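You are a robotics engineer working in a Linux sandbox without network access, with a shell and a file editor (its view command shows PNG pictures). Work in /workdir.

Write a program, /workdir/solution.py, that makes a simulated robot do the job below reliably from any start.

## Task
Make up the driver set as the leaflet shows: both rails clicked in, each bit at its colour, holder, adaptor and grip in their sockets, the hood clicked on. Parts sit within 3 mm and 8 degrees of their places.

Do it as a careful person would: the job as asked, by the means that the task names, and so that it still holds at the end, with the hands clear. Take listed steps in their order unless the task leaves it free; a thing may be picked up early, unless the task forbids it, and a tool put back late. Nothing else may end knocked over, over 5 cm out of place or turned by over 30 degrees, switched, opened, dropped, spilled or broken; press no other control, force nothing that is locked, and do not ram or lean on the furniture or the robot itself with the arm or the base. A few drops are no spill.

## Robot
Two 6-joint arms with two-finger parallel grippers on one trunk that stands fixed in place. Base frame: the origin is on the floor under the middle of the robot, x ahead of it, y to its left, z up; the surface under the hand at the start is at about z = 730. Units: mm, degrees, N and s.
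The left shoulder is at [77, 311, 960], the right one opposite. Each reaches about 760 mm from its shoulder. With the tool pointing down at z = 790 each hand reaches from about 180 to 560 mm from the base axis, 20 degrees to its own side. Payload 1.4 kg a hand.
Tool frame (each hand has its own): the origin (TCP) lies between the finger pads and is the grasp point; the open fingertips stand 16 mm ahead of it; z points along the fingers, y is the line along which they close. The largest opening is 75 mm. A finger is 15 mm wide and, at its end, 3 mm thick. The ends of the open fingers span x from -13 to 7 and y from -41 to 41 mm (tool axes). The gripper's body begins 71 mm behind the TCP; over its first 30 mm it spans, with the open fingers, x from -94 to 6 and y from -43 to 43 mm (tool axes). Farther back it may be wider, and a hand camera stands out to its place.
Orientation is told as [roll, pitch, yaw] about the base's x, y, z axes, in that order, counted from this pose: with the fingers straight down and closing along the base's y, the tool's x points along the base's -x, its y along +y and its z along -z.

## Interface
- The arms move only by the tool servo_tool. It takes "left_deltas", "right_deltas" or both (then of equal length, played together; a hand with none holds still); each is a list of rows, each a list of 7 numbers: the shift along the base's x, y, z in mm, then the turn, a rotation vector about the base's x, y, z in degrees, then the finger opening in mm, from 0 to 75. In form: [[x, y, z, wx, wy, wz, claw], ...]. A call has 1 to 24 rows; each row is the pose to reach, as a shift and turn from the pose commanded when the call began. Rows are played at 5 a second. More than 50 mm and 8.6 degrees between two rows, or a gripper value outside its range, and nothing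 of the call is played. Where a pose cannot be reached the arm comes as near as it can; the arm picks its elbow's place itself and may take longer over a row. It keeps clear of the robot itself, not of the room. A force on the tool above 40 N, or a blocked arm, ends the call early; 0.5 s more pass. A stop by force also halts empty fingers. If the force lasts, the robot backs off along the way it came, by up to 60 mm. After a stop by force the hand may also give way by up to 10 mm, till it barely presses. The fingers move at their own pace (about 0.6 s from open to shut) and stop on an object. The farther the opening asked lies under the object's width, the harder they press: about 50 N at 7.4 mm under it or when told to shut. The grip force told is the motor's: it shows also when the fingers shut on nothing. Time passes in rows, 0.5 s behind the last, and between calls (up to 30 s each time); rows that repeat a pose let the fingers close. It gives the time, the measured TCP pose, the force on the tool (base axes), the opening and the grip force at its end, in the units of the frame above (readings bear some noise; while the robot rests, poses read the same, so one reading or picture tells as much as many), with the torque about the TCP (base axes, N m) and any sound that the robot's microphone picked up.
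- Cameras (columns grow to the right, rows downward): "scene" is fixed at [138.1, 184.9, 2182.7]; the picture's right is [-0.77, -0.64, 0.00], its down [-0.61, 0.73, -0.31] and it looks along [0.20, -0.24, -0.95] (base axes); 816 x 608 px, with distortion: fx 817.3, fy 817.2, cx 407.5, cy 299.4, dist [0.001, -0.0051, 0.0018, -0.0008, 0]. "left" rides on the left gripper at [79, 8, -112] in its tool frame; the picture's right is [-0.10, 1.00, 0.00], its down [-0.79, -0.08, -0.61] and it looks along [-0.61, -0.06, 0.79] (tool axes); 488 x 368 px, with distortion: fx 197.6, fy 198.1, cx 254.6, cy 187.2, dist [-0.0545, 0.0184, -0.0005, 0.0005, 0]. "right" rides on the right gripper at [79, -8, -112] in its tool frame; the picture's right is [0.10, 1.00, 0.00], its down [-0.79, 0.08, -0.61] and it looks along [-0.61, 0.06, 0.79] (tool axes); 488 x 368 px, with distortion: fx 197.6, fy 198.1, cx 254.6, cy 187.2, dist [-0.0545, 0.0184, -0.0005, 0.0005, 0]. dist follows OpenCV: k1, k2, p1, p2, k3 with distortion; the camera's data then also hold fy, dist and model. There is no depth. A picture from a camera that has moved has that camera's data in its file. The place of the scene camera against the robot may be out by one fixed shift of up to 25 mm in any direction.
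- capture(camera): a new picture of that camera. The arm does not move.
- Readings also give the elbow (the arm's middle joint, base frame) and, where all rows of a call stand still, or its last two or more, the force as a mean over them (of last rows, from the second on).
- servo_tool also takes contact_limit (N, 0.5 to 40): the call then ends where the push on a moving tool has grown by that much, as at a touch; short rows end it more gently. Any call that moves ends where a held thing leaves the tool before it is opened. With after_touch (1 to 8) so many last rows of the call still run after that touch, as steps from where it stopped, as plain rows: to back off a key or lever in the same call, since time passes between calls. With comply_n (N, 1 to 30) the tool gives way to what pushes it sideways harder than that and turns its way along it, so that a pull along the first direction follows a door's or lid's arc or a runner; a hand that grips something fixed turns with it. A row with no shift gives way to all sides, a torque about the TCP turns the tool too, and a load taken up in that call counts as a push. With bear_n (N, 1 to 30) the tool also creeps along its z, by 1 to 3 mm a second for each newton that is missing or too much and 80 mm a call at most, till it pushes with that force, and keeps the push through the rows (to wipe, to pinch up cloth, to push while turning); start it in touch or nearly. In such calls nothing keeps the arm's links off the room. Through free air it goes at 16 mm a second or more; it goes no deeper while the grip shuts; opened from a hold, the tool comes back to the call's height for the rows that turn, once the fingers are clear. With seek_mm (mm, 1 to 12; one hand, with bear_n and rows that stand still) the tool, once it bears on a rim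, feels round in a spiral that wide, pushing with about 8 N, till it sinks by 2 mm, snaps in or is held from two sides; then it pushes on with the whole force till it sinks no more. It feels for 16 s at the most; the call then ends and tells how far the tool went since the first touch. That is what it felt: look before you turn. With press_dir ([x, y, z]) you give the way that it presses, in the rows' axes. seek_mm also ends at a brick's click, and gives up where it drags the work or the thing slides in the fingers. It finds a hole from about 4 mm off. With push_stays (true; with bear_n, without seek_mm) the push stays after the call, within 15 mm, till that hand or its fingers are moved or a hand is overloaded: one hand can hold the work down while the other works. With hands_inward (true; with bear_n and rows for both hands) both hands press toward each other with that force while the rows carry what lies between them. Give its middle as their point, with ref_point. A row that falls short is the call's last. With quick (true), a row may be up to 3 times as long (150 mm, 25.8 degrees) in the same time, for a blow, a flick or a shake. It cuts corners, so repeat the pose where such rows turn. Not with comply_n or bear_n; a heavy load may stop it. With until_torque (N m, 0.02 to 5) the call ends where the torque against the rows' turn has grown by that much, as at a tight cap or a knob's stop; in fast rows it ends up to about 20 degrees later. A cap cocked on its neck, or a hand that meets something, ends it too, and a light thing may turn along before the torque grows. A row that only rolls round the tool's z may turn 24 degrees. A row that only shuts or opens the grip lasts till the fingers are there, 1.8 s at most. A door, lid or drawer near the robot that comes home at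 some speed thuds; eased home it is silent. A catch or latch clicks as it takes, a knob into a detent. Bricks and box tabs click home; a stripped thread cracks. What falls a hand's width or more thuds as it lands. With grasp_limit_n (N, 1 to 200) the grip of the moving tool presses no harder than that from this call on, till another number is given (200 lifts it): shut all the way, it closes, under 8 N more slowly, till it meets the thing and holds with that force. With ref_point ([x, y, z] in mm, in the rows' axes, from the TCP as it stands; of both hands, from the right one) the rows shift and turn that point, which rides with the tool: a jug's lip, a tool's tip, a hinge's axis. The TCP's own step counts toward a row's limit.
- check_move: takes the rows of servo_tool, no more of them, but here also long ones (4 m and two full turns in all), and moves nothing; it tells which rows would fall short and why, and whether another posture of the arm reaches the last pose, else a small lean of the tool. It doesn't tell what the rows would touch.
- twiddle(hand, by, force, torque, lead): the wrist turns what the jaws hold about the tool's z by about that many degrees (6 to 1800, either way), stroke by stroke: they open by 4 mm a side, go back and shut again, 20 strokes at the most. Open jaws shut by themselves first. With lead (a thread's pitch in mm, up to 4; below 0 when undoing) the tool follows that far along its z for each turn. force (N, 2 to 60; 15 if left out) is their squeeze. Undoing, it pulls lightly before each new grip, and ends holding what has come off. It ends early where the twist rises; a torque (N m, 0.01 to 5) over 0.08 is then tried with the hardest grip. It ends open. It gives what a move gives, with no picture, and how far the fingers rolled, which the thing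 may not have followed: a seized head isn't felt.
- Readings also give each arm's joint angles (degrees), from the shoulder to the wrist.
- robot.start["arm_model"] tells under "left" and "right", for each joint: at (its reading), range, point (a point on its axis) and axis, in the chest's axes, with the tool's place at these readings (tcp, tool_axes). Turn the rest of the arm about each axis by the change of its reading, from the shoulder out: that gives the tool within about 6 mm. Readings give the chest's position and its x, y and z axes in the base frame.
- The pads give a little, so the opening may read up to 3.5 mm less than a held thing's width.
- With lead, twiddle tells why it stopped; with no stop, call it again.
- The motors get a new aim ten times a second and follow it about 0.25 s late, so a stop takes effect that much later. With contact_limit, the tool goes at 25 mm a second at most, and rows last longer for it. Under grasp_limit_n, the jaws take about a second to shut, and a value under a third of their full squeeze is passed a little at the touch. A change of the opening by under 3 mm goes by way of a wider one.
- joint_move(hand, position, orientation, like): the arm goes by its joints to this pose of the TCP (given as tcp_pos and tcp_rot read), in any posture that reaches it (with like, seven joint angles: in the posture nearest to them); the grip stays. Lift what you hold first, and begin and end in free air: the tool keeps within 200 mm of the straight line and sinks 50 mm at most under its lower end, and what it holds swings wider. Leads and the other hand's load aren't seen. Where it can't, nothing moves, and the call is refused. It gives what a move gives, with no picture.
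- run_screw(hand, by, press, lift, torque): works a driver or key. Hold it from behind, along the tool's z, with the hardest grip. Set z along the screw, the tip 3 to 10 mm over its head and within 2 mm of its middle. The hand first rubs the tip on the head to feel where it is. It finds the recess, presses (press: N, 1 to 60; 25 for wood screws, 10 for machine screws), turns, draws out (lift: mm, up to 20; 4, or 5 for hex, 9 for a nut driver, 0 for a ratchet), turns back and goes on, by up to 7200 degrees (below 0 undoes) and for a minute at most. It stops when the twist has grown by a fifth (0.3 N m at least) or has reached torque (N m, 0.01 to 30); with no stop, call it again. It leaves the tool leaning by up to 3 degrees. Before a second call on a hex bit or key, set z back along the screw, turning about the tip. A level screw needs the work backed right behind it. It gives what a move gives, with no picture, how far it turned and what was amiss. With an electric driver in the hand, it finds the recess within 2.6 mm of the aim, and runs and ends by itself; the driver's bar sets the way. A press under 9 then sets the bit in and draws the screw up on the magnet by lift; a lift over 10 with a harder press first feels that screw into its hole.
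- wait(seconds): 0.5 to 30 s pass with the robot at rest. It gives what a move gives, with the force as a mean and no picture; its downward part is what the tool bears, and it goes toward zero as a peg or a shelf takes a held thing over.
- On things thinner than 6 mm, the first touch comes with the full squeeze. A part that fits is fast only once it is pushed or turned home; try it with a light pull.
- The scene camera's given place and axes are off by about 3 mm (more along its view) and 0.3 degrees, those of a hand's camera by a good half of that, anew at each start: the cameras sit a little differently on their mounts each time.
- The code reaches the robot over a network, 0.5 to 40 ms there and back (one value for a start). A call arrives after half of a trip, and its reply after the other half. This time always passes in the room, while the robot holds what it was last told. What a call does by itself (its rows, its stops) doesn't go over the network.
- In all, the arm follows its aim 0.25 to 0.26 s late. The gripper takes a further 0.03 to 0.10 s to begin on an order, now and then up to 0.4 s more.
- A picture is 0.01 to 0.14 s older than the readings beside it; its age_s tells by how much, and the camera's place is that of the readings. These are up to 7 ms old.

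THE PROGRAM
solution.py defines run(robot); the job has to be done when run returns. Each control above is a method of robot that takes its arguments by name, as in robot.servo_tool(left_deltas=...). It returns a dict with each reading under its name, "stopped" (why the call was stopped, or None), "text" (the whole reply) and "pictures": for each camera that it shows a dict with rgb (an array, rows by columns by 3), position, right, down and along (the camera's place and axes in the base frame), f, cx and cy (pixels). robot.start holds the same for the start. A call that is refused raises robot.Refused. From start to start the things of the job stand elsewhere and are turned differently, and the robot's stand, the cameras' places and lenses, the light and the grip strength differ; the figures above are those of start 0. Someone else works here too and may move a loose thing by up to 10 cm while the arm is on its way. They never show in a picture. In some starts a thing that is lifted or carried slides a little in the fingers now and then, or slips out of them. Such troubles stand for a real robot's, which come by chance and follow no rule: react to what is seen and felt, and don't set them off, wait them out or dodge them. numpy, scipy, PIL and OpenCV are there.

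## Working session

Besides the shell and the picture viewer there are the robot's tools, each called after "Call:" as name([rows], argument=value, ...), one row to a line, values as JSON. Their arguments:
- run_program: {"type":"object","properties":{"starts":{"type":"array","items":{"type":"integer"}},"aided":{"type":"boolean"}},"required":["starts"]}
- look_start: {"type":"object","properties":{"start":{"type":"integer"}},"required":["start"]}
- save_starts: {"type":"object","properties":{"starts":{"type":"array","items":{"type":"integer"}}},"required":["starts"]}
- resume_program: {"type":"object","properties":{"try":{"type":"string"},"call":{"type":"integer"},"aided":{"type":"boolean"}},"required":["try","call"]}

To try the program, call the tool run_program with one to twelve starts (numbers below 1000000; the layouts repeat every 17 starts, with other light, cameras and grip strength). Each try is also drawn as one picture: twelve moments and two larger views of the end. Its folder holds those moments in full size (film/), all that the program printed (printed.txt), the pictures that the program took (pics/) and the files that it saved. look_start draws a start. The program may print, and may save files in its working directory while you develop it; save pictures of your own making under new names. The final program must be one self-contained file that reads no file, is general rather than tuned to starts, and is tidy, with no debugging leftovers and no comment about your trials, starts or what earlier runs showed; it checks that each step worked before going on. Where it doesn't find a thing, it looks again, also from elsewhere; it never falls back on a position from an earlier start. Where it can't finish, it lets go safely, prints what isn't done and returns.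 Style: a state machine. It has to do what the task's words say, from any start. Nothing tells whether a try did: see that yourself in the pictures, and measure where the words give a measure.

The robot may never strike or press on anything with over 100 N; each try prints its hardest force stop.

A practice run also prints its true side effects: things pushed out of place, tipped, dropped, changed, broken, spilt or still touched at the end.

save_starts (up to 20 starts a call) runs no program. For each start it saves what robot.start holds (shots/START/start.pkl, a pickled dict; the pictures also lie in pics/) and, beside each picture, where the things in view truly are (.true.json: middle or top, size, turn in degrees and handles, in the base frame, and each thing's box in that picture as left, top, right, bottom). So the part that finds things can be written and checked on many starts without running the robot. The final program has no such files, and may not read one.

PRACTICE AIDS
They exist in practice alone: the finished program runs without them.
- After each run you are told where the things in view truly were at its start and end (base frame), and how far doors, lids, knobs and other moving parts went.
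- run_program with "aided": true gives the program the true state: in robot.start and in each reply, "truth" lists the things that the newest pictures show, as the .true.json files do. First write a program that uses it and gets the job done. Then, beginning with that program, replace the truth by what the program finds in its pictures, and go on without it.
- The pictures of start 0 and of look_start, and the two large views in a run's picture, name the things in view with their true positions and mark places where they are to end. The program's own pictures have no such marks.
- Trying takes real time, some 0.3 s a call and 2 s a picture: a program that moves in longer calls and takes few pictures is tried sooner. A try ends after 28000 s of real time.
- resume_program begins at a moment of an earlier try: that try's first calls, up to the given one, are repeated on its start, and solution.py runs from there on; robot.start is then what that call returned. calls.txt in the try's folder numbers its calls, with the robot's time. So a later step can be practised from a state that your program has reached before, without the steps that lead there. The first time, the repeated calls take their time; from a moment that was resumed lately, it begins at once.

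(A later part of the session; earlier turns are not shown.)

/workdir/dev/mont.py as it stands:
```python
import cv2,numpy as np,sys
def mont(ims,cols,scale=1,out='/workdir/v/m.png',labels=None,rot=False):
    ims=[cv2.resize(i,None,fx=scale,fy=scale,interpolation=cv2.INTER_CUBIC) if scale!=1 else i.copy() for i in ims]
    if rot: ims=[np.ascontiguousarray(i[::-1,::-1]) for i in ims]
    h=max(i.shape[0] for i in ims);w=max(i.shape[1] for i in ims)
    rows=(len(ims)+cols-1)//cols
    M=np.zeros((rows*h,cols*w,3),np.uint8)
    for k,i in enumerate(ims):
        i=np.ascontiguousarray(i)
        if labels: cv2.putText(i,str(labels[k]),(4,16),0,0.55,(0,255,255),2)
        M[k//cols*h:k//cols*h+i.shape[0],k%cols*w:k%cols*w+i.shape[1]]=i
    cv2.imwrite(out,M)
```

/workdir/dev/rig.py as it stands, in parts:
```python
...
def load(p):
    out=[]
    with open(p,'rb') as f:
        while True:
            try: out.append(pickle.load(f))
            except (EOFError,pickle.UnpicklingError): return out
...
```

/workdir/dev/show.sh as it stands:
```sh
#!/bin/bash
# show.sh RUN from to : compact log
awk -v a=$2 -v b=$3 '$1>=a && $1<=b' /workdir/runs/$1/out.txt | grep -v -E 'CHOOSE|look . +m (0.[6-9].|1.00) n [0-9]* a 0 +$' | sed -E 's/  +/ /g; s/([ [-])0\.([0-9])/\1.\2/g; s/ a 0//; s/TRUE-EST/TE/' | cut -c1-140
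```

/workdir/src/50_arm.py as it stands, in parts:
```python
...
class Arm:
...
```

```bash
cd /workdir && cat dev/t28.py; cat dev/rig.py; cat dev/calls.py; python3 dev/calls.py 020_start13 96 126 | cut -c1-260
```

```text
from lib import *
from rig import load
run,a,b=sys.argv[1],int(sys.argv[2]),int(sys.argv[3])
C=load(f'/workdir/runs/{run}/calls.pkl');S={s['n']:s for s in load(f'/workdir/runs/{run}/shots.pkl')}
class R: start=C[0][2]
A={s:Arm(R,s) for s in('left','right')};q0=None
for i,(n,kw,o) in enumerate(C):
    if not a-3<=i<=b: continue
    side=kw.get('camera') or kw.get('hand') or ('left' if 'left_deltas' in kw else 'right');m=A[side]
    if n=='capture': m.note(camera_pose(o['pictures'][side])@inverse(m.told_mount),m.angles)
    else: m.take(o)
    if i<a: continue
    if q0 is None: q0=m.angles.copy();print(q0)
    x=''
    if i in S: qt=m.chain.solve(S[i]['frame'])[0];x='true-read %s  qt-q %s'%(step_between(m.tool,S[i]['frame'])[:3],qt-m.angles)
    print(i,n[:3],m.angles-q0,m.tool[:3,3].round(1),x)
# development only: a robot wrapper that logs all calls, and one that plays them back
import pickle,os,time
class Rig:
    def __init__(s,robot):
        s.robot=robot;s.start=robot.start;s.Refused=robot.Refused;s.last=dict(robot.start);s.f=open('calls.pkl','wb');s.n=0
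        pickle.dump(('start',{},dict(robot.start)),s.f)
    def __getattr__(s,name):
        if name.startswith('__') or name=='replay': raise AttributeError(name)
        def call(**kw):
            s.n+=1;t0=time.time()
            try: o=getattr(s.robot,name)(**kw)
            except s.Refused as e:
                pickle.dump((name,kw,{'refused':str(e)}),s.f);s.f.flush();raise
            s.last=dict(o);s.last['real']=time.time()-t0;pickle.dump((name,kw,s.last),s.f);s.f.flush();return o
        return call
def load(p):
    out=[]
    with open(p,'rb') as f:
        while True:
            try: out.append(pickle.load(f))
            except (EOFError,pickle.UnpicklingError): return out
class Halt(BaseException): pass
class Replay:
    replay=True
    class Refused(Exception): pass
    def __init__(s,run,stop=10**9): s.C=load(f'/workdir/runs/{run}/calls.pkl');s.start=s.last=s.C[0][2];s.n=0;s.stop=stop
    def __getattr__(s,name):
        if name.startswith('__'): raise AttributeError(name)
        def call(**kw):
            if s.n>=s.stop or s.n+1>=len(s.C): raise Halt('end at %d'%s.n)
            if s.C[s.n+1][0]!=name: raise Halt('diverged at %d: %s, was %s'%(s.n+1,name,s.C[s.n+1][0]))
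            s.n+=1;o=s.last=s.C[s.n][2]
            if 'refused' in o: raise s.Refused(o['refused'])
            return o
        return call
from lib import *
from rig import load
C=load(f'/workdir/runs/{sys.argv[1]}/calls.pkl');a,b=int(sys.argv[2]),int(sys.argv[3])
for i,(n,kw,o) in enumerate(C):
    if a<=i<=b and n!='capture' and 'text' in o:
        side=kw.get('hand') or ('left' if 'left_deltas' in kw else 'right')
        t=o['text'].split('chest axes')[-1].split('\n',1);t=t[1].replace('\n',' | ')[:150] if len(t)>1 else ''
        print(i,n[:5],side[0],o['t'],len(kw.get(side+'_deltas',[])),o[side+'_tcp_pos'],o[side+'_contact_force'],o[side+'_opening'],t)
97 servo l 162.7 24 [315.6, 420.1, 952.6] [3.8, 2.1, 1.0] 74.9 
98 servo l 164.0 4 [310.2, 424.0, 953.1] [1.5, -0.1, 0.9] 74.9 
99 servo r 168.6 20 [590.0, -123.1, 843.7] [4.4, 1.5, 0.7] 28.7 
101 servo r 172.1 12 [603.1, -115.7, 782.3] [2.6, 0.5, 1.3] 28.7 
103 servo r 173.8 4 [597.0, -116.0, 771.1] [1.7, 0.8, -0.3] 28.7 
104 servo r 175.1 4 [594.8, -116.6, 770.8] [-3.4, -2.4, 0.1] 28.7 
106 servo r 176.6 4 [594.7, -113.9, 773.1] [-0.9, 0.3, 0.1] 28.7 
107 servo r 178.0 4 [595.6, -115.1, 773.3] [-1.0, -1.1, 0.7] 28.7 
108 servo r 179.3 4 [592.1, -118.2, 765.7] [-4.0, -2.6, -0.8] 28.7 
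109 servo r 180.6 4 [592.1, -118.2, 767.5] [2.5, 0.6, -1.0] 28.7 
110 servo r 182.0 4 [599.5, -113.7, 776.8] [4.3, 1.4, -0.2] 28.7 
111 servo r 183.3 4 [596.4, -115.0, 773.2] [-1.8, -0.6, 0.1] 28.7 
112 servo r 184.6 4 [593.0, -116.0, 768.9] [5.7, 2.6, -0.2] 28.7 
113 servo r 186.0 4 [594.3, -116.0, 770.2] [1.3, 0.7, -0.5] 28.7 
114 servo r 186.9 1 [594.2, -115.6, 770.3] [3.1, 2.2, -1.1] 15.0 
115 servo r 189.9 12 [578.5, -124.8, 820.0] [-2.4, -0.4, -2.1] 15.0 
116 joint r 190.6 0 [585.3, -120.8, 836.6] [-0.6, -1.0, 0.9] 15.0 
117 servo r 191.3 1 [585.8, -120.9, 830.8] [-9.4, -5.4, 0.0] 15.0 
118 servo r 193.3 7 [569.3, -129.8, 804.9] [-20.9, -11.6, -6.8] 15.0 
119 joint r 194.1 0 [569.6, -128.9, 803.6] [-10.6, -5.8, -0.9] 15.0 
120 servo r 194.8 1 [569.5, -129.0, 803.5] [-12.2, -6.6, -1.7] 15.0 
121 servo r 196.3 9 [557.4, -135.8, 774.1] [7.0, 3.7, -1.6] 15.0 stops so far: 1, the hardest at 40 N | stopped in row 5 (right hand): the force on the tool passed its limit at 40 N (the readings are from after the 
122 joint r 197.1 0 [552.4, -137.9, 766.6] [6.6, 3.4, -2.1] 15.0 stops so far: 1, the hardest at 40 N
123 servo r 197.9 1 [559.6, -134.1, 781.5] [2.7, 0.9, -0.1] 15.0 stops so far: 1, the hardest at 40 N
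124 servo r 200.1 11 [562.3, -133.4, 790.3] [0.1, 0.4, -0.7] 15.0 stops so far: 2, the hardest at 40 N | stopped in row 9 (right hand): the force on the tool passed its limit at 40 N (the readings are from after the 
125 joint r 200.9 0 [562.4, -132.7, 788.7] [-2.5, -1.6, -0.9] 15.0 stops so far: 2, the hardest at 40 N
126 servo r 201.6 1 [562.8, -132.5, 789.2] [-3.6, -2.0, -0.9] 15.0 stops so far: 2, the hardest at 40 N
```

```bash
cd /workdir && sed -i "s/    if n=='capture': m.note(.*/    if n=='capture': pass/" dev/t28.py && python3 dev/t28.py 020_start13 99 126 | cut -c1-220; cd dev; python3 - <<'E'
from lib import *
from rig import load
C=load('/workdir/runs/020_start13/calls.pkl')
class R: start=C[0][2]
a=Arm(R,'right');print(a.chain.low,a.chain.high,abs(a.chain.bones))
for i in (115,116,117,118): print(C[i][2]['text'][:900]);print(C[i][1] if i!=115 and i!=118 else np.round(C[i][1]['right_deltas'],1))
E
```

```text
[ 24.72  69.34  29.3   69.68 125.19  76.18]
99 ser [0. 0. 0. 0. 0. 0.] [ 590.  -123.1  843.7] 
100 cap [0. 0. 0. 0. 0. 0.] [ 590.  -123.1  843.7] true-read [-19.77  -7.77  -8.43]  qt-q [-0.25 -2.6   6.27  0.59 -1.29 -0.33]
101 ser [  0.42   4.63   5.32 -11.83   1.07   0.55] [ 603.1 -115.7  782.3] 
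102 cap [  0.42   4.63   5.32 -11.83   1.07   0.55] [ 603.1 -115.7  782.3] true-read [-17.91  -7.63  -7.44]  qt-q [-0.26 -1.45  3.73  1.71 -1.16 -0.49]
103 ser [  0.35   4.63   7.4  -12.57   0.03   1.22] [ 597.  -116.   771.1] 
104 ser [  0.37   4.57   7.5  -12.21  -0.08   0.42] [ 594.8 -116.6  770.8] 
105 cap [  0.37   4.57   7.5  -12.21  -0.08   0.42] [ 594.8 -116.6  770.8] true-read [-17.51  -7.88  -8.15]  qt-q [-0.28 -1.04  3.23  1.75 -1.08 -0.44]
106 ser [  0.98   4.72   6.97 -12.08   1.13  -0.5 ] [ 594.7 -113.9  773.1] 
107 ser [  0.39   4.52   7.   -12.13  -0.42  -0.68] [ 595.6 -115.1  773.3] 
108 ser [ -0.21   4.62   8.05 -12.51  -2.07  -1.54] [ 592.1 -118.2  765.7] 
109 ser [ -0.22   4.66   7.52 -11.74  -2.06  -0.38] [ 592.1 -118.2  767.5] 
110 ser [  0.72   4.68   6.32 -12.46   0.89  -0.35] [ 599.5 -113.7  776.8] 
111 ser [  0.77   4.62   7.18 -12.58   0.99  -0.68] [ 596.4 -115.   773.2] 
112 ser [  0.42   4.82   7.29 -11.96  -0.41  -0.38] [ 593.  -116.   768.9] 
113 ser [  0.93   4.85   7.46 -12.42   1.57  -0.31] [ 594.3 -116.   770.2] 
114 ser [  0.98   4.87   7.4  -12.38   1.61  -0.29] [ 594.2 -115.6  770.3] 
115 ser [  0.91   9.07 -12.9    9.02   1.92  -0.38] [ 578.5 -124.8  820. ] 
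116 joi [  0.96   6.28 -10.83   6.96   1.83  -0.49] [ 585.3 -120.8  836.6] 
117 ser [ 0.92  5.55 -8.02  4.9   1.82 -0.48] [ 585.8 -120.9  830.8] 
118 ser [ 0.84  7.18 -5.74  6.45  1.86 -0.51] [ 569.3 -129.8  804.9] 
119 joi [ 0.87  6.55 -4.19  5.26  1.71 -0.56] [ 569.6 -128.9  803.6] 
120 ser [ 0.87  6.56 -4.18  5.26  1.72 -0.6 ] [ 569.5 -129.   803.5] 
121 ser [ 0.78  9.12 -2.63  5.22  1.75 -0.66] [ 557.4 -135.8  774.1] 
122 joi [ 0.79  9.79 -2.22  5.59  1.68 -0.67] [ 552.4 -137.9  766.6] 
123 ser [ 0.82  8.91 -3.92  6.04  1.69 -0.67] [ 559.6 -134.1  781.5] 
124 ser [ 0.85  8.28 -4.59  6.42  1.95 -1.1 ] [ 562.3 -133.4  790.3] 
125 joi [ 0.91  8.27 -4.22  6.    1.94 -1.08] [ 562.4 -132.7  788.7] 
126 ser [ 0.91  8.27 -4.33  6.    1.93 -1.08] [ 562.8 -132.5  789.2] 
[-148.  -88.    2.  -88.    2. -118.] [173. 118. 175.  88. 178. 118.] [ 45.52 264.05 252.15  74.08]
t: 189.9
left_tcp_pos: [309.8, 424.0, 952.9]
left_tcp_rot: [0.8, 3.2, 28.2]
left_contact_force: [1.1, 0.9, 0.9]
left_moment: [-0.02, 0.0, 0.0]
left_opening: 74.9
left_finger_force: 0.1
left_joint angles: [-26.3, 14.3, 0.0, 95.3, 73.6, 90.7, 1.9]
left_elbow: [136.0, 338.2, 1215.9]
right_tcp_pos: [578.5, -124.8, 820.0]
right_tcp_rot: [-2.8, -37.5, -51.4]
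right_contact_force: [-2.4, -0.4, -2.1]
right_moment: [0.02, 0.06, -0.02]
right_opening: 15.0
right_finger_force: 56.0
right_joint angles: [25.6, 78.4, 0.0, 16.4, 78.7, 127.1, 75.8]
right_elbow: [311.0, -179.1, 1013.1]
right joints allow a turn about the tool's z of: [40.0, 0.0]
chest position: [0.0, -0.1, 959.9]
chest axes: [[1.0, 0.0, 0.0], [0.0, 1.0, 0.0], [0.0, 0.0, 1.0]]
[[  2.2   0.9  15.7   0.3  -0.7   0.    0. ]
 [  2.3   0.8  22.2   0.2  -0.8   0.    0. ]
 [  1.8   0.1  27.9   0.   -0.7   0.    0. ]
 [  1.5  -0.7  35.2  -0.2  -0.7   0.1   0. ]
 [  0.5  -2.7  44.2  -0.6  -0.6   0.1   0. ]
 [ -0.8  -5.1  54.7  -1.   -0.3   0.1   0. ]
 [ -3.2  -6.9  66.4  -1.3   0.1   0.1   0. ]
 [-14.2 -12.5  53.   -3.1   3.8   0.1   0. ]
 [ -6.1  -8.8  67.   -2.2   1.8   0.1   0. ]
 [ -3.7  -7.7  69.9  -1.8   1.1   0.1   0. ]
 [ -3.7  -7.7  69.9  -1.8   1.1   0.1   0. ]
 [ -2.3  -3.4  76.4  -0.8   0.2   0.    0. ]]
t: 190.6
left_tcp_pos: [309.7, 424.0, 952.8]
left_tcp_rot: [0.8, 3.2, 28.2]
left_contact_force: [1.4, 0.5, -0.1]
left_moment: [-0.01, 0.01, -0.02]
left_opening: 74.9
left_finger_force: 0.1
left_joint angles: [-26.3, 14.3, 0.0, 95.3, 73.6, 90.7, 1.9]
left_elbow: [136.0, 338.2, 1215.9]
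right_tcp_pos: [585.3, -120.8, 836.6]
right_tcp_rot: [0.6, -38.0, -53.3]
right_contact_force: [-0.6, -1.0, 0.9]
right_moment: [0.04, -0.06, 0.02]
right_opening: 15.0
right_finger_force: 55.6
right_joint angles: [25.7, 75.6, 0.0, 18.5, 76.7, 127.0, 75.7]
right_elbow: [309.1, -180.9, 1025.0]
chest position: [0.0, -0.1, 959.9]
chest axes: [[1.0, 0.0, 0.0], [0.0, 1.0, 0.0], [0.0, 0.0, 1.0]]
{'hand': 'right', 'position': [578.7118848936386, -124.83507810322797, 824.990428877953], 'orientation': [-2.421324289271056, -37.57104041237011, -51.59983338574749], 'like': [25.627452903434744, 79.16855314952038, 0.0, 13.724316666136115, 80.38141173167412, 127.1201239401513, 75.78999260921842]}
t: 191.3
left_tcp_pos: [309.7, 424.0, 952.8]
left_tcp_rot: [0.8, 3.2, 28.2]
left_contact_force: [1.5, 0.3, 1.1]
left_mean force: [0.88, 0.55, 0.25]
left_moment: [-0.04, -0.04, -0.03]
left_opening: 74.9
left_finger_force: 0.1
left_joint angles: [-26.3, 14.3, 0.0, 95.3, 73.6, 90.7, 1.9]
left_elbow: [136.0, 338.2, 1215.9]
right_tcp_pos: [585.8, -120.9, 830.8]
right_tcp_rot: [0.7, -38.0, -53.4]
right_contact_force: [-9.4, -5.4, 0.0]
right_mean force: [-5.51, -2.67, 0.36]
right_moment: [0.1, -0.21, -0.01]
right_opening: 15.0
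right_finger_force: 56.3
right_joint angles: [25.6, 74.9, 0.0, 21.3, 74.6, 127.0, 75.7]
right_elbow: [308.2, -181.0, 1029.2]
right joints allow a turn about the tool's z of: [40.0, 0.0]
chest position: [0.0, -0.1, 959.9]
chest axes: [[1.0, 0.0, 0.0], [0.0, 1.0, 0.0], [0.0, 0.0, 1.0]]
{'right_deltas': [[0.0, 0.0, 0.0, 0.0, 0.0, 0.0, 0.0]]}
t: 193.3
left_tcp_pos: [309.7, 424.1, 952.8]
left_tcp_rot: [0.8, 3.2, 28.2]
left_contact_force: [0.7, 0.7, 0.0]
left_moment: [-0.03, -0.01, 0.0]
left_opening: 74.9
left_finger_force: 0.1
left_joint angles: [-26.3, 14.3, 0.0, 95.3, 73.6, 90.7, 1.9]
left_elbow: [136.0, 338.2, 1215.9]
right_tcp_pos: [569.3, -129.8, 804.9]
right_tcp_rot: [-6.1, -36.8, -49.3]
right_contact_force: [-20.9, -11.6, -6.8]
right_moment: [0.15, -0.26, 0.03]
right_opening: 15.0
right_finger_force: 56.2
right_joint angles: [25.6, 76.5, 0.0, 23.6, 76.2, 127.0, 75.7]
right_elbow: [310.0, -181.1, 1020.9]
right joints allow a turn about the tool's z of: [40.0, 0.0]
chest position: [0.0, -0.1, 959.9]
chest axes: [[1.0, 0.0, 0.0], [0.0, 1.0, 0.0], [0.0, 0.0, 1.0]]
[[ 3.4  1.1  1.4  0.4 -1.  -0.   0. ]
 [ 2.1 -0.2  7.   0.2 -0.9 -0.   0. ]
 [-1.2 -3.   8.8 -0.4 -0.  -0.   0. ]
 [ 2.8 -2.5 15.9 -0.1 -1.2 -0.   0. ]
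 [ 5.7 -1.3 32.5  0.6 -2.8 -0.   0. ]
 [ 5.7 -1.3 32.5  0.6 -2.8 -0.   0. ]
 [ 5.1  1.3 28.9  1.  -2.5  0.1  0. ]]
```

```bash
cd /workdir && dev/show.sh 020_start9 285 345; cat dev/ds.py | head -40
```

```text
286 GRASP purple bit left
288 align [-.43 .29 -1.9 .30 .08 .05] 1.37
289 trimmed [-.26 .29 -.21 .52 -.18 .05]
290 shut 10.50 [16.9 .00 36.0]
292 look l m .86 n 395 held .75 TE [.57 -.22 .31] tilt 1/1
292 CARRY purple bit left
292 way .94 seat l28 t0 [39.7]
295 look l m .90 n 459 held .56 TE [.37 -.18 -.20] tilt 0/0
296 LINE_UP purple bit left
297 look l m .88 n 503 held .49 TE [.57 -.45 .14] tilt 0/0
297 align [-1.7 -2.2 -2.1 -.45 .14 -.17] 2.96
299 trimmed [-.20 -.04 .02 .02 -.01 .18]
300 look l m .90 n 512 held .39 TE [-.20 -.87 -.55] tilt 1/0
300 align [-.37 -.56 -.75 .01 -.17 1.5] .81
303 trimmed [.03 -.07 -.22 .05 -.01 .26]
304 dip -> [.20 -1.09 13.7 -.20 .10 -2.2]
304 SLIP_IN purple bit left
306 look l m .90 n 513 held .43 TE [-.02 -1.20 -.91] tilt 1/0
306 slid purple bit [11.4 -.00 21.3 -.03 -.00 .01] .43 .81
306 push 5 2 .00 -> [1.29 -.73 -11.0 -.13 -.01 -2.2] [3.8 -2.3 9.2] 
306 LET_GO purple bit left
310 check purple bit [.14 -.16 1.7 .75 .51 .04] 23.60 .27
310 APPROACH pink bit left
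310 pick left l29 t0 True [98.2]
312 GRASP pink bit left
314 align [-.17 -.12 -.30 .08 .03 -.16] .26
314 trimmed [-.12 -.08 -.21 .02 .01 -.02]
315 shut 10.50 [17.2 .00 35.8]
317 look l m .81 n 422 held .49 TE [-.35 .42 .46] tilt 1/1
317 CARRY pink bit left
317 way 1.36 seat l30 t0 [33.8]
319 look l m .93 n 447 held .55 TE [-.03 .72 .22] tilt 0/0
320 LINE_UP pink bit left
321 look l m .84 n 475 held .47 TE [-.07 1.24 .57] tilt 1/0
321 slid pink bit [.42 -.03 .74 .01 -.01 -.00] .47 .57
321 align [-2.1 -.97 -1.9 -.02 .32 -.14] 2.14
323 trimmed [.17 .01 .27 .04 -.07 .07]
324 look l m .88 n 464 held .53 TE [.12 1.11 .60] tilt 1/0
324 align [.45 -.37 1.40 .22 -.21 .63] .37
324 trimmed [.04 -.02 .35 .06 -.05 .08]
325 dip -> [-.59 .09 12.8 -.10 .38 -.64]
325 SLIP_IN pink bit left
327 look l m .87 n 457 held .56 TE [-.45 .62 1.07] tilt 0/0
327 slid pink bit [.03 .01 .07 .01 -.01 -.01] .56 .68
327 push 5 2 .00 -> [-.02 .18 3.0 .09 .14 -.85] [.20 .10 2.0] 
329 look l m .88 n 444 held .68 TE [-.55 .70 .90] tilt 0/0
329 push 3.54 3 .00 -> [.00 -.08 -.66 -.01 .05 -.91] [3.6 -1.20 8.3] 
329 LET_GO pink bit left
333 check pink bit [-.03 -.15 -.68 .14 .17 .06] 21.60 .98
333 APPROACH white bit left
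333 pick left l39 t-1 True [99.4]
336 GRASP white bit left
338 align [3.0 1.42 1.9 .38 -.55 .04] 2.67
340 trimmed [-.30 .19 .39 -.09 -.03 .11]
341 align [.56 -.16 .54 -.42 -.17 .67] .58
341 trimmed [.39 -.11 .38 -.11 -.04 .10]
342 shut 10.50 [22.9 -.00 35.6]
344 look l m .82 n 192 held .54 TE [.53 .14 .42] tilt 1/1
344 CARRY white bit left
344 way 2.10 seat l40 t0 [39.1]
from lib import *
from rig import load
import hooks;hooks.S['quiet']=True
TN={'rail':'bit rail','holder':'silver bit holder','adaptor':'gold socket adaptor','grip':'stubby grip','hood':'clear hood'}
def tname(n): return TN.get(n,n.replace(' bit',' collar bit'))
PARTS={p.name:p for p in set_of_parts()};BOARD,CASES,LEAF=board_shape(),case_shape(),leaflet_shape()
def tframe(p,t,flip=1):
    tilt=t.get('tilt',0);ax=turn(EZ*t['yaw'])@(turn(EX*tilt*flip) if isinstance(p,Block) else turn(EY*tilt*flip))
    return pose(np.array(t['centre'])-ax@p.middle,ax)
def looks(run,only=None):
    C=load(f'/workdir/runs/{run}/calls.pkl');s0=int(run.split('start')[1])%17;known={}
    for c in C:
        for t in c[2].get('truth',[]) or []:
            if 'centre' in t: known[(t['name'],*np.round(t['centre']))]=t
    for s in load(f'/workdir/runs/{run}/shots.pkl'):
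        if only and s['n'] not in only: continue
        v=View(C[s['n']][2]['pictures'][s['side']],s['frame'],s['mount']);M=s['fixed'][0]@pose(-np.array(CASE[s0]+(740,)))
        B=[Body(BOARD,s['fixed'][0]),Body(CASES,s['fixed'][1]),Body(LEAF,s['fixed'][2],used=False),Body(finger_shape(s['opening']),np.eye(4),on_hand=True,used=False)]
        K=[Body(PARTS[n].shape,f,None,h,u) for n,f,h,u,_,_ in s['parts']]
        T=[(n,M@tframe(p,t),t) for n,p in PARTS.items() for t in known.values() if t['name']==tname(n)]
        yield s,v,B,K,T
RUNS14=[f'014_start{k}' for k in(4,8,15,0,12,7,14,16)]
if __name__=='__main__':
    run,ks,sc=sys.argv[1],eval(sys.argv[2]),float(sys.argv[3]);crop=eval(sys.argv[5]) if len(sys.argv)>5 else None;raw=len(sys.argv)>6
    ims=[];L=[]
    for s,v,B,K,T in looks(run,ks):
        if raw: B=[Body(BOARD,pose((0,0,-1e4)))];K=[]
        ims.append(overlay(v,B+K,sc,crop));L.append(s['n'])
    mont(ims,int(sys.argv[4]),1,'/workdir/v/a.png',L)
```

```bash
cd /workdir/dev && python3 ds.py 020_start9 '[300,306,310]' 3 3 '(180,110,350,290)' raw && cp ../v/a.png ../v/b.png && python3 ds.py 020_start9 '[300,306,310]' 3 3 '(180,110,350,290)' && python3 -c "
import cv2,numpy as np
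cv2.imwrite('/workdir/v/a.png',np.vstack([cv2.imread('/workdir/v/b.png'),cv2.imread('/workdir/v/a.png')]))"; python3 calls.py 020_start9 303 309
```

```text
303 servo l 435.1 4 [477.1, -69.4, 804.1] [1.7, -2.1, 0.5] 10.5 
304 servo l 436.6 5 [476.2, -69.4, 802.0] [0.7, -0.2, 2.8] 10.5 
305 servo l 438.0 4 [475.9, -69.4, 799.9] [3.8, -2.3, 9.2] 10.5 
307 servo l 439.1 1 [477.0, -68.7, 800.9] [-4.0, 2.4, 0.9] 10.5 
308 servo l 440.4 1 [477.2, -68.5, 801.1] [0.3, -0.2, -0.1] 18.7 
309 servo l 442.8 9 [478.0, -67.1, 836.7] [2.4, -2.1, -1.3] 18.7 
```

View /workdir/v/a.png

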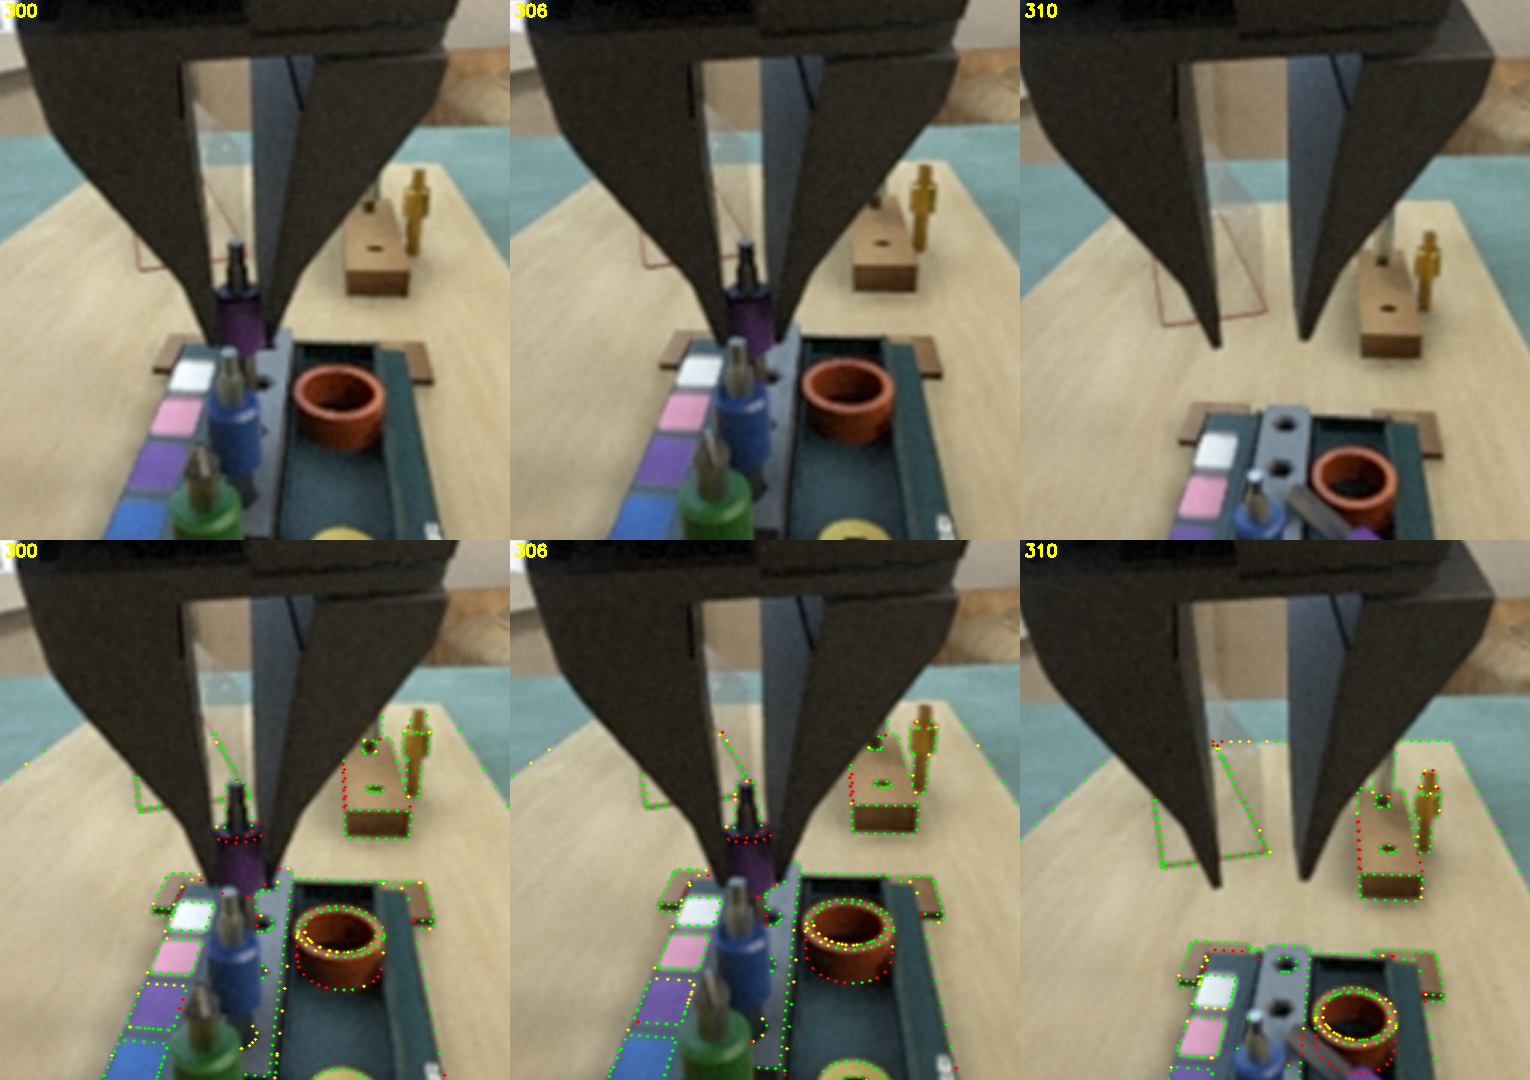

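```bash
cd /workdir && dev/show.sh 020_start9 400 580 | grep -v trimmed | head -120
```

```text
401 look r m .89 n 859 held .63 TE [1.15 -.71 -.52] tilt 0/1
402 LINE_UP adaptor right
403 look r m .89 n 808 held .30 TE [.44 .07 -.97] tilt 0/0
403 align [.84 .59 -.63 .10 -.48 .00] 1.33
412 look r m .88 n 789 held .40 TE [1.44 -.27 -.59] tilt 1/0
412 align [-.41 .08 -.26 -.41 -.06 1.8] .43
417 dip -> [-.08 -.11 12.3 .22 .50 -1.9]
417 SLIP_IN adaptor right
419 look r m .87 n 709 held .41 TE [.74 -.27 -.54] tilt 0/0
419 push 5 2 .00 -> [-.76 -.40 5.2 .03 .20 -1.9] [1.00 -1.9 2.7] 
421 look r m .87 n 698 held .47 TE [.74 -.29 -1.02] tilt 0/0
421 slid adaptor [11.2 .01 19.0 .01 -.00 -.01] .47 .62
421 push 5.71 3 .00 -> [-.61 -.45 -21.4 -.18 -.11 -1.9] [.80 -.10 7.0] 
421 LET_GO adaptor right
425 check adaptor [-.06 .08 .16 .47 .11 -.05] 30.60 .55
425 APPROACH grip right
425 pick right l19 t0 True [109.6]
427 GRASP grip right
429 align [2.5 .38 -1.9 -.17 .01 .16] 2.24
433 shut 19.00 [10.1 -.00 33.3]
435 look r m 1.00 n 30 held .66 TE [1.46 -.03 .22] tilt 1/1
435 CARRY grip right
435 way 1.12 seat l19 t0 [120.2]
437 look r m .90 n 795 held .64 TE [.46 -.72 -.66] tilt 1/0
438 LINE_UP grip right
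439 look r m .83 n 623 held .60 TE [.01 -.01 .42] tilt 1/0
439 align [.51 1.34 -2.2 .09 .14 .09] 2.42
442 look r m .79 n 617 held .64 TE [.47 .38 .31] tilt 2/1
442 align [-.26 .49 .73 -.49 .36 4.7] .71
446 dip -> [-.42 .27 10.9 .25 .19 -3.7]
446 SLIP_IN grip right
448 look r m .76 n 630 held .51 TE [.43 .23 -.05] tilt 1/0
448 push 5 2 .00 -> [-.60 -.70 2.2 .18 .03 -3.7] [1.10 -.60 2.3] 
450 look r m .78 n 625 held .45 TE [.31 .07 .04] tilt 1/0
450 push 2.72 3 .00 -> [-.47 -.59 .14 .08 -.00 -3.8] [-5.0 -3.7 4.9] 
450 LET_GO grip right
454 check grip [1.6 -.37 .22 -.57 -1.48 .33] 91.00 .88
454 INSPECT hood right
457 check red bit [.06 -.10 .58 -1.6 -.39 .00] 23.00 .90
457 check orange bit [.29 -.39 -.82 -.53 .58 .07] 25.50 .82
457 check yellow bit [.41 -.26 -1.25 .20 .64 .01] 24.40 .95
457 check green bit [.06 -.17 -.02 .44 .09 -.03] 21.40 .62
457 check blue bit [.13 -.12 .54 .98 -.96 .04] 18.30 .56
457 check purple bit [-.01 .13 -1.9 -.50 -.60 -.02] 13.70 .46
457 check pink bit [.06 -.02 .26 .98 -.27 .01] 19.30 .71
457 check white bit [-.07 .01 .75 .37 .48 -.01] 19.20 .63
457 check holder [-.17 -.14 .26 -.01 -.20 .01] 32.00 .37
457 check adaptor [.14 -.15 -.27 2.0 .44 -.01] 22.80 .86
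457 check grip [.43 -.37 .42 -.35 -.51 .25] 82.00 .87
460 check red bit [.14 .05 .49 .45 .15 .02] 20.40 .81
460 check orange bit [.30 -.02 .36 -.16 -.69 -.03] 22.60 .84
460 check yellow bit [.13 .28 .07 -.44 -.02 .05] 23.00 .93
460 check green bit [.21 .02 .42 .84 -.56 .06] 19.20 .89
460 check blue bit [-.12 .12 .51 .99 -.74 .04] 26.30 .75
460 check purple bit [.03 .55 1.28 -.16 1.40 -.14] 24.50 .36
460 check pink bit [.06 .21 .28 .44 -.97 .02] 23.30 .85
460 check white bit [.59 .34 .12 .72 -1.31 -.03] 24.30 .95
460 check holder [.07 -.20 -1.6 .70 .01 .00] 26.70 .38
460 check adaptor [-.13 .21 -.10 .22 -.39 -.04] 28.80 .60
460 check grip [.43 -.15 .70 -.46 -.21 -.13] 105.00 .63
460 APPROACH hood right
460 pick right l20 t0 True [46.2]
462 GRASP hood right
464 align [.87 -3.4 -2.9 -.25 .24 -.28] 3.17
469 align [1.02 -.49 -.69 .65 .07 -.94] .95
472 shut 57.50 [15.5 .00 50.2]
474 look r m .99 n 39 held .79 TE [.03 -.56 -.77] tilt 0/1
474 CARRY hood right
474 way .01 seat l20 t0 [71.5]
477 look r m .82 n 443 held .87 TE [-.61 .21 -1.29] tilt 0/0
478 LINE_UP hood right
479 look r m .73 n 379 held .58 TE [-.07 -.64 -.18] tilt 1/0
479 align [.04 -.49 -3.1 -.11 -.04 .02] 1.49
488 look r m .82 n 460 held .55 TE [-.36 -.16 -.50] tilt 1/0
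488 slid hood [1.9 -.00 -3.2 -.04 .23 .21] .55 .71
488 align [3.1 3.1 -1.47 .42 -.64 -.19] 4.65
497 look r m .83 n 451 held .66 TE [.93 2.6 -3.0] tilt 1/1
497 align [3.2 3.3 -.85 .52 -.49 .09] 4.53
505 SETBACK the part did not get over its place
505 RECOVER hood right
508 look r m .82 n 441 held .84 TE [1.02 2.8 -3.4] tilt 1/1
508 CARRY hood right
508 way .01 seat l21 t0 [71.5]
510 look r m .80 n 429 held .71 TE [.56 2.1 -2.7] tilt 1/0
510 slid hood [-2.3 .04 3.4 .09 -.03 .01] .71 .86
510 CARRY hood right
510 way .01 seat l21 t0 [71.7]
512 look r m .82 n 442 held .92 TE [1.20 -.66 -.95] tilt 1/0
513 LINE_UP hood right
514 look r m .73 n 461 held .53 TE [.89 -.61 -.43] tilt 1/0
514 slid hood [-.79 .06 -2.0 -.37 -.00 .05] .53 .68
514 align [1.19 -3.0 -4.3 -.30 -.14 .03] 3.48
523 look r m .79 n 461 held .67 TE [.99 -1.6 -2.6] tilt 0/1
523 align [3.1 -1.42 -1.5 .54 -.20 -.02] 3.86
532 look r m .79 n 457 held .71 TE [1.09 -1.16 -3.0] tilt 0/1
532 align [3.1 -.86 -1.9 .80 -.06 -.13] 3.92
540 SETBACK the part did not get over its place
540 RECOVER hood right
543 look r m .79 n 442 held .74 TE [2.3 -1.6 -2.2] tilt 1/1
543 slid hood [.79 -.00 2.0 .27 .10 -.05] .74 .91
543 CARRY hood right
543 way .01 seat l21 t0 [72.4]
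545 look r m .83 n 420 held .90 TE [1.7 -1.25 -1.33] tilt 0/0
546 LINE_UP hood right
547 look r m .78 n 466 held .57 TE [1.7 -1.7 -.60] tilt 1/0
547 align [2.8 -2.4 -1.5 .43 .09 -.28] 3.81
556 look r m .74 n 467 held .60 TE [1.25 -.82 -.44] tilt 1/0
556 slid hood [1.27 -.02 -2.6 -.02 .60 .04] .60 .75
556 align [2.5 .48 -2.2 .74 -.23 -.02] 3.54
565 look r m .76 n 465 held .78 TE [1.42 .78 -2.7] tilt 1/1
565 align [2.5 .47 -2.6 .86 -.36 .04] 3.74
573 SETBACK the part did not get over its place
573 RECOVER hood right
576 look r m .81 n 428 held .86 TE [2.7 .32 -2.0] tilt 1/1
576 CARRY hood right
576 way 6.33 [-170.0 20.0 -10.0] l21 t0 [116.4]
578 look r m .90 n 387 held .84 TE [1.6 -.59 .04] tilt 0/1
578 SET_DOWN hood right
580 look r m .67 n 221 held .80 TE [-.75 -1.27 1.31] tilt 0/0
580 align [2.2 -3.2 2.8 .15 .15 -.54] 1.15
```

```bash
cd /workdir && grep -h slid runs/020_*/out.txt | awk '{gsub(/[\[\]]/," "); n=NF; x=$(n-7);y=$(n-6);z=$(n-5); d=sqrt(x*x+z*z); if (d>1.5 || $(n-3)^2>4) print}' | cut -c1-100
```

```text
36 slid rail  -1.37 0.06 -1.5 0.07 -0.09 -0.04  0.12 0.60
56 slid rail  -0.76 0.16 -1.40 -0.05 0.00 -0.09  0.35 0.58
117 slid rail  -1.8 -0.06 -2.0 -0.10 0.02 -0.18  0.12 0.79
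140 slid rail  -0.59 -0.07 -1.5 -0.18 0.02 -0.42  0.43 0.60
661 slid hood  -2.3 -0.85 -6.1 0.89 0.04 0.01  0.36 0.85
707 slid hood  1.12 -0.22 3.3 0.34 -0.14 0.03  0.54 0.74
707 slid hood  -2.8 0.17 -2.1 -0.28 -3.2 -0.03  0.74 0.89
60 slid rail  0.66 0.13 1.7 0.02 -0.09 0.08  0.42 0.82
129 slid rail  0.72 0.50 1.7 0.10 -0.08 0.08  0.26 0.59
158 slid red bit  -0.72 0.05 -2.0 0.01 0.00 -0.00  0.45 0.64
160 slid red bit  0.52 0.01 1.48 0.01 -0.00 -0.00  0.37 0.56
446 slid purple bit  1.31 -0.04 1.5 0.07 -0.00 -0.06  0.33 0.59
616 slid adaptor  11.5 -0.09 20.5 -0.05 -0.00 0.03  0.38 0.50
56 slid rail  -1.25 -0.08 -2.2 -0.19 0.18 -0.29  0.24 0.87
779 slid hood  -1.37 -0.21 -3.9 0.21 0.09 -0.15  0.39 0.50
976 slid hood  1.6 0.36 4.0 0.14 -0.08 -0.05  0.54 0.67
39 slid rail  -1.9 -0.24 -3.8 -0.17 -0.04 -0.20  0.20 0.82
362 slid adaptor  -1.44 -0.23 -2.6 0.02 0.00 -0.01  0.38 0.59
527 slid adaptor  -1.05 0.07 -1.7 -0.06 -0.01 0.04  0.40 0.71
587 slid adaptor  11.5 0.03 19.4 0.01 -0.00 -0.01  0.29 0.53
608 slid grip  -0.73 0.00 -2.0 0.11 -0.00 -0.04  0.23 0.46
70 slid rail  1.01 0.21 2.5 -0.04 -0.05 -0.31  0.35 0.89
161 slid orange bit  0.58 -0.10 1.7 0.03 -0.01 -0.01  0.44 0.84
232 slid green bit  0.88 -0.06 2.4 -0.07 -0.00 0.02  0.28 0.46
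306 slid purple bit  11.4 -0.00 21.3 -0.03 -0.00 0.01  0.43 0.81
421 slid adaptor  11.2 0.01 19.0 0.01 -0.00 -0.01  0.47 0.62
488 slid hood  1.9 -0.00 -3.2 -0.04 0.23 0.21  0.55 0.71
510 slid hood  -2.3 0.04 3.4 0.09 -0.03 0.01  0.71 0.86
514 slid hood  -0.79 0.06 -2.0 -0.37 -0.00 0.05  0.53 0.68
543 slid hood  0.79 -0.00 2.0 0.27 0.10 -0.05  0.74 0.91
556 slid hood  1.27 -0.02 -2.6 -0.02 0.60 0.04  0.60 0.75
599 slid hood  2.2 -0.07 -2.6 -0.00 0.73 -0.02  0.63 0.78
```

```bash
cd /workdir && dev/show.sh 020_start8 0 165 | grep -v trimmed | awk '$1<30 || $1>95' | head -100
```

```text
0 LOCATE None None
1 board [470.6 -87.1 734.0] .41
1 leaflet [246.8 -40.9 -10.0 -.09 1.02 -.59] .85
1 SURVEY None None
7 calib left [-.25 -.84 -.73 -.19 -.03 -.02] .97
8 found purple bit [39.9 220.1 24.7] [.00 .00 1.00] 1.02 .94 False True
8 found white bit [40.4 300.3 24.8] [.00 .00 1.00] .95 .91 False True
8 found blue bit [-19.9 179.9 24.7] [-.00 -.00 1.00] .91 .92 False True
8 found pink bit [-19.9 260.0 24.7] [-.00 .00 1.00] .98 .85 False True
8 found yellow bit [40.3 179.6 24.8] [-.00 -.00 1.00] .94 .80 False True
8 found orange bit [-20.1 220.2 24.7] [.00 .00 1.00] .80 .86 False True
8 found green bit [-20.4 299.9 24.8] [.00 -.00 1.00] .98 .54 False True
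8 found red bit [39.9 260.3 24.7] [.00 .00 1.00] .68 .64 False True
8 SURVEY None None
10 found rail [135.1 -37.6 6.9] [-.00 -.00 1.00] 1.37 .82 False False
10 found rail [185.8 67.8 3.8] [.04 .72 .70] 1.34 .87 True False
10 SURVEY None None
16 calib right [-2.7 -.14 .50 -.02 .04 .09] .90
17 SURVEY None None
19 found holder [-35.1 -234.9 27.0] [.00 .00 1.00] .55 .96 False True
19 found hood [60.7 -255.4 29.9] [-.00 -.00 1.00] 1.49 .99 False False
19 found adaptor [-12.5 -150.8 22.5] [-.00 -.00 1.00] 1.44 .76 False False
19 SURVEY None None
21 SURVEY None None
23 found grip [-91.3 -327.9 25.0] [.00 -.00 1.00] .49 .76 False False
23 APPROACH rail None
23 pick right l27 t14 False [43.3]
25 GRASP rail right
27 align [-.43 1.30 -1.38 -.07 1.32 -.16] 1.40
97 look r m .82 n 443 held .78 TE [.03 .38 .67] tilt 0/0
97 align [-1.38 .24 -.32 .26 .02 -.20] 1.29
106 dip -> [-1.32 -.47 1.19 -.87 .62 -.30]
106 CLICK_IN rail right
108 look r m .80 n 461 held .79 TE [-.02 .50 .28] tilt 0/0
108 push 1.69 2 .00 -> [.50 -.73 -.19 .22 -.10 -.30] [2.8 1.40 1.20] snap
108 LET_GO rail right
112 check rail [.21 .63 -.95 .48 .06 -.33] 132.00 .98
112 APPROACH rail right
112 FIND rail right
112 SURVEY rail right
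114 SURVEY rail right
117 SURVEY rail right
120 SURVEY rail right
122 found rail [181.9 38.6 8.8] [-.09 .73 .67] .71 .72 True False
122 APPROACH rail right
122 pick right l27 t-42 False [85.5]
124 doubt rail 141.00 .38
124 GRASP rail right
126 align [-.14 -1.7 1.28 2.6 1.31 .72] 1.66
130 shut .00 [-2.6 7.0 23.9]
130 SETBACK the jaws are empty
130 RECOVER rail right
132 FIND rail right
132 SURVEY rail right
134 found rail [181.9 46.7 8.4] [.04 .77 .63] .96 .87 True False
134 APPROACH rail right
134 pick right l-2 t39 False [18.6]
136 doubt rail 140.00 .48
136 GRASP rail right
138 align [-1.42 3.4 .39 3.4 -1.04 2.8] 2.75
142 align [-1.19 .06 -.42 3.3 -2.4 3.5] 1.44
146 shut .00 [9.1 -7.0 16.0]
146 SETBACK the jaws are empty
146 RECOVER rail right
148 FIND rail right
148 SURVEY rail right
150 found rail [179.6 51.5 9.6] [-.13 .82 .56] .97 .65 True False
150 APPROACH rail right
150 pick right l26 t-33 False [56.5]
152 doubt rail 135.00 .33
152 found rail [184.2 58.2 -2.0] [.00 1.00 -.00] .51 .47 False False
152 APPROACH rail right
152 FIND rail right
152 SURVEY rail right
154 SURVEY rail right
158 found rail [190.3 63.8 2.7] [-.08 -.46 .89] 1.34 .97 True False
158 APPROACH rail right
158 pick left l36 t22 False [13.0]
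160 doubt rail 129.00 .27
160 found rail [187.3 50.3 -2.0] [.00 1.00 -.00] .56 .67 False False
160 APPROACH rail left
160 FIND rail left
160 SURVEY rail left
162 SURVEY rail left
165 SURVEY rail left
```

```bash
cd /workdir/dev && python3 - <<'E'
from lib import *
from rig import load
C=load('/workdir/runs/020_start8/calls.pkl');last=None
for i,c in enumerate(C[:170]):
    r=[(t['centre'],t['yaw'],t.get('tilt')) for t in c[2].get('truth',[]) or [] if t['name']=='bit rail' and t['centre'][0]>640]
    if r and r!=last: print(i,r);last=r
E
python3 ds.py 020_start8 '[10,122,124,126,134,136]' 1.2 3
```

```text
0 [([673.0, -21.0, 738.0], -92.0, 90)]
```

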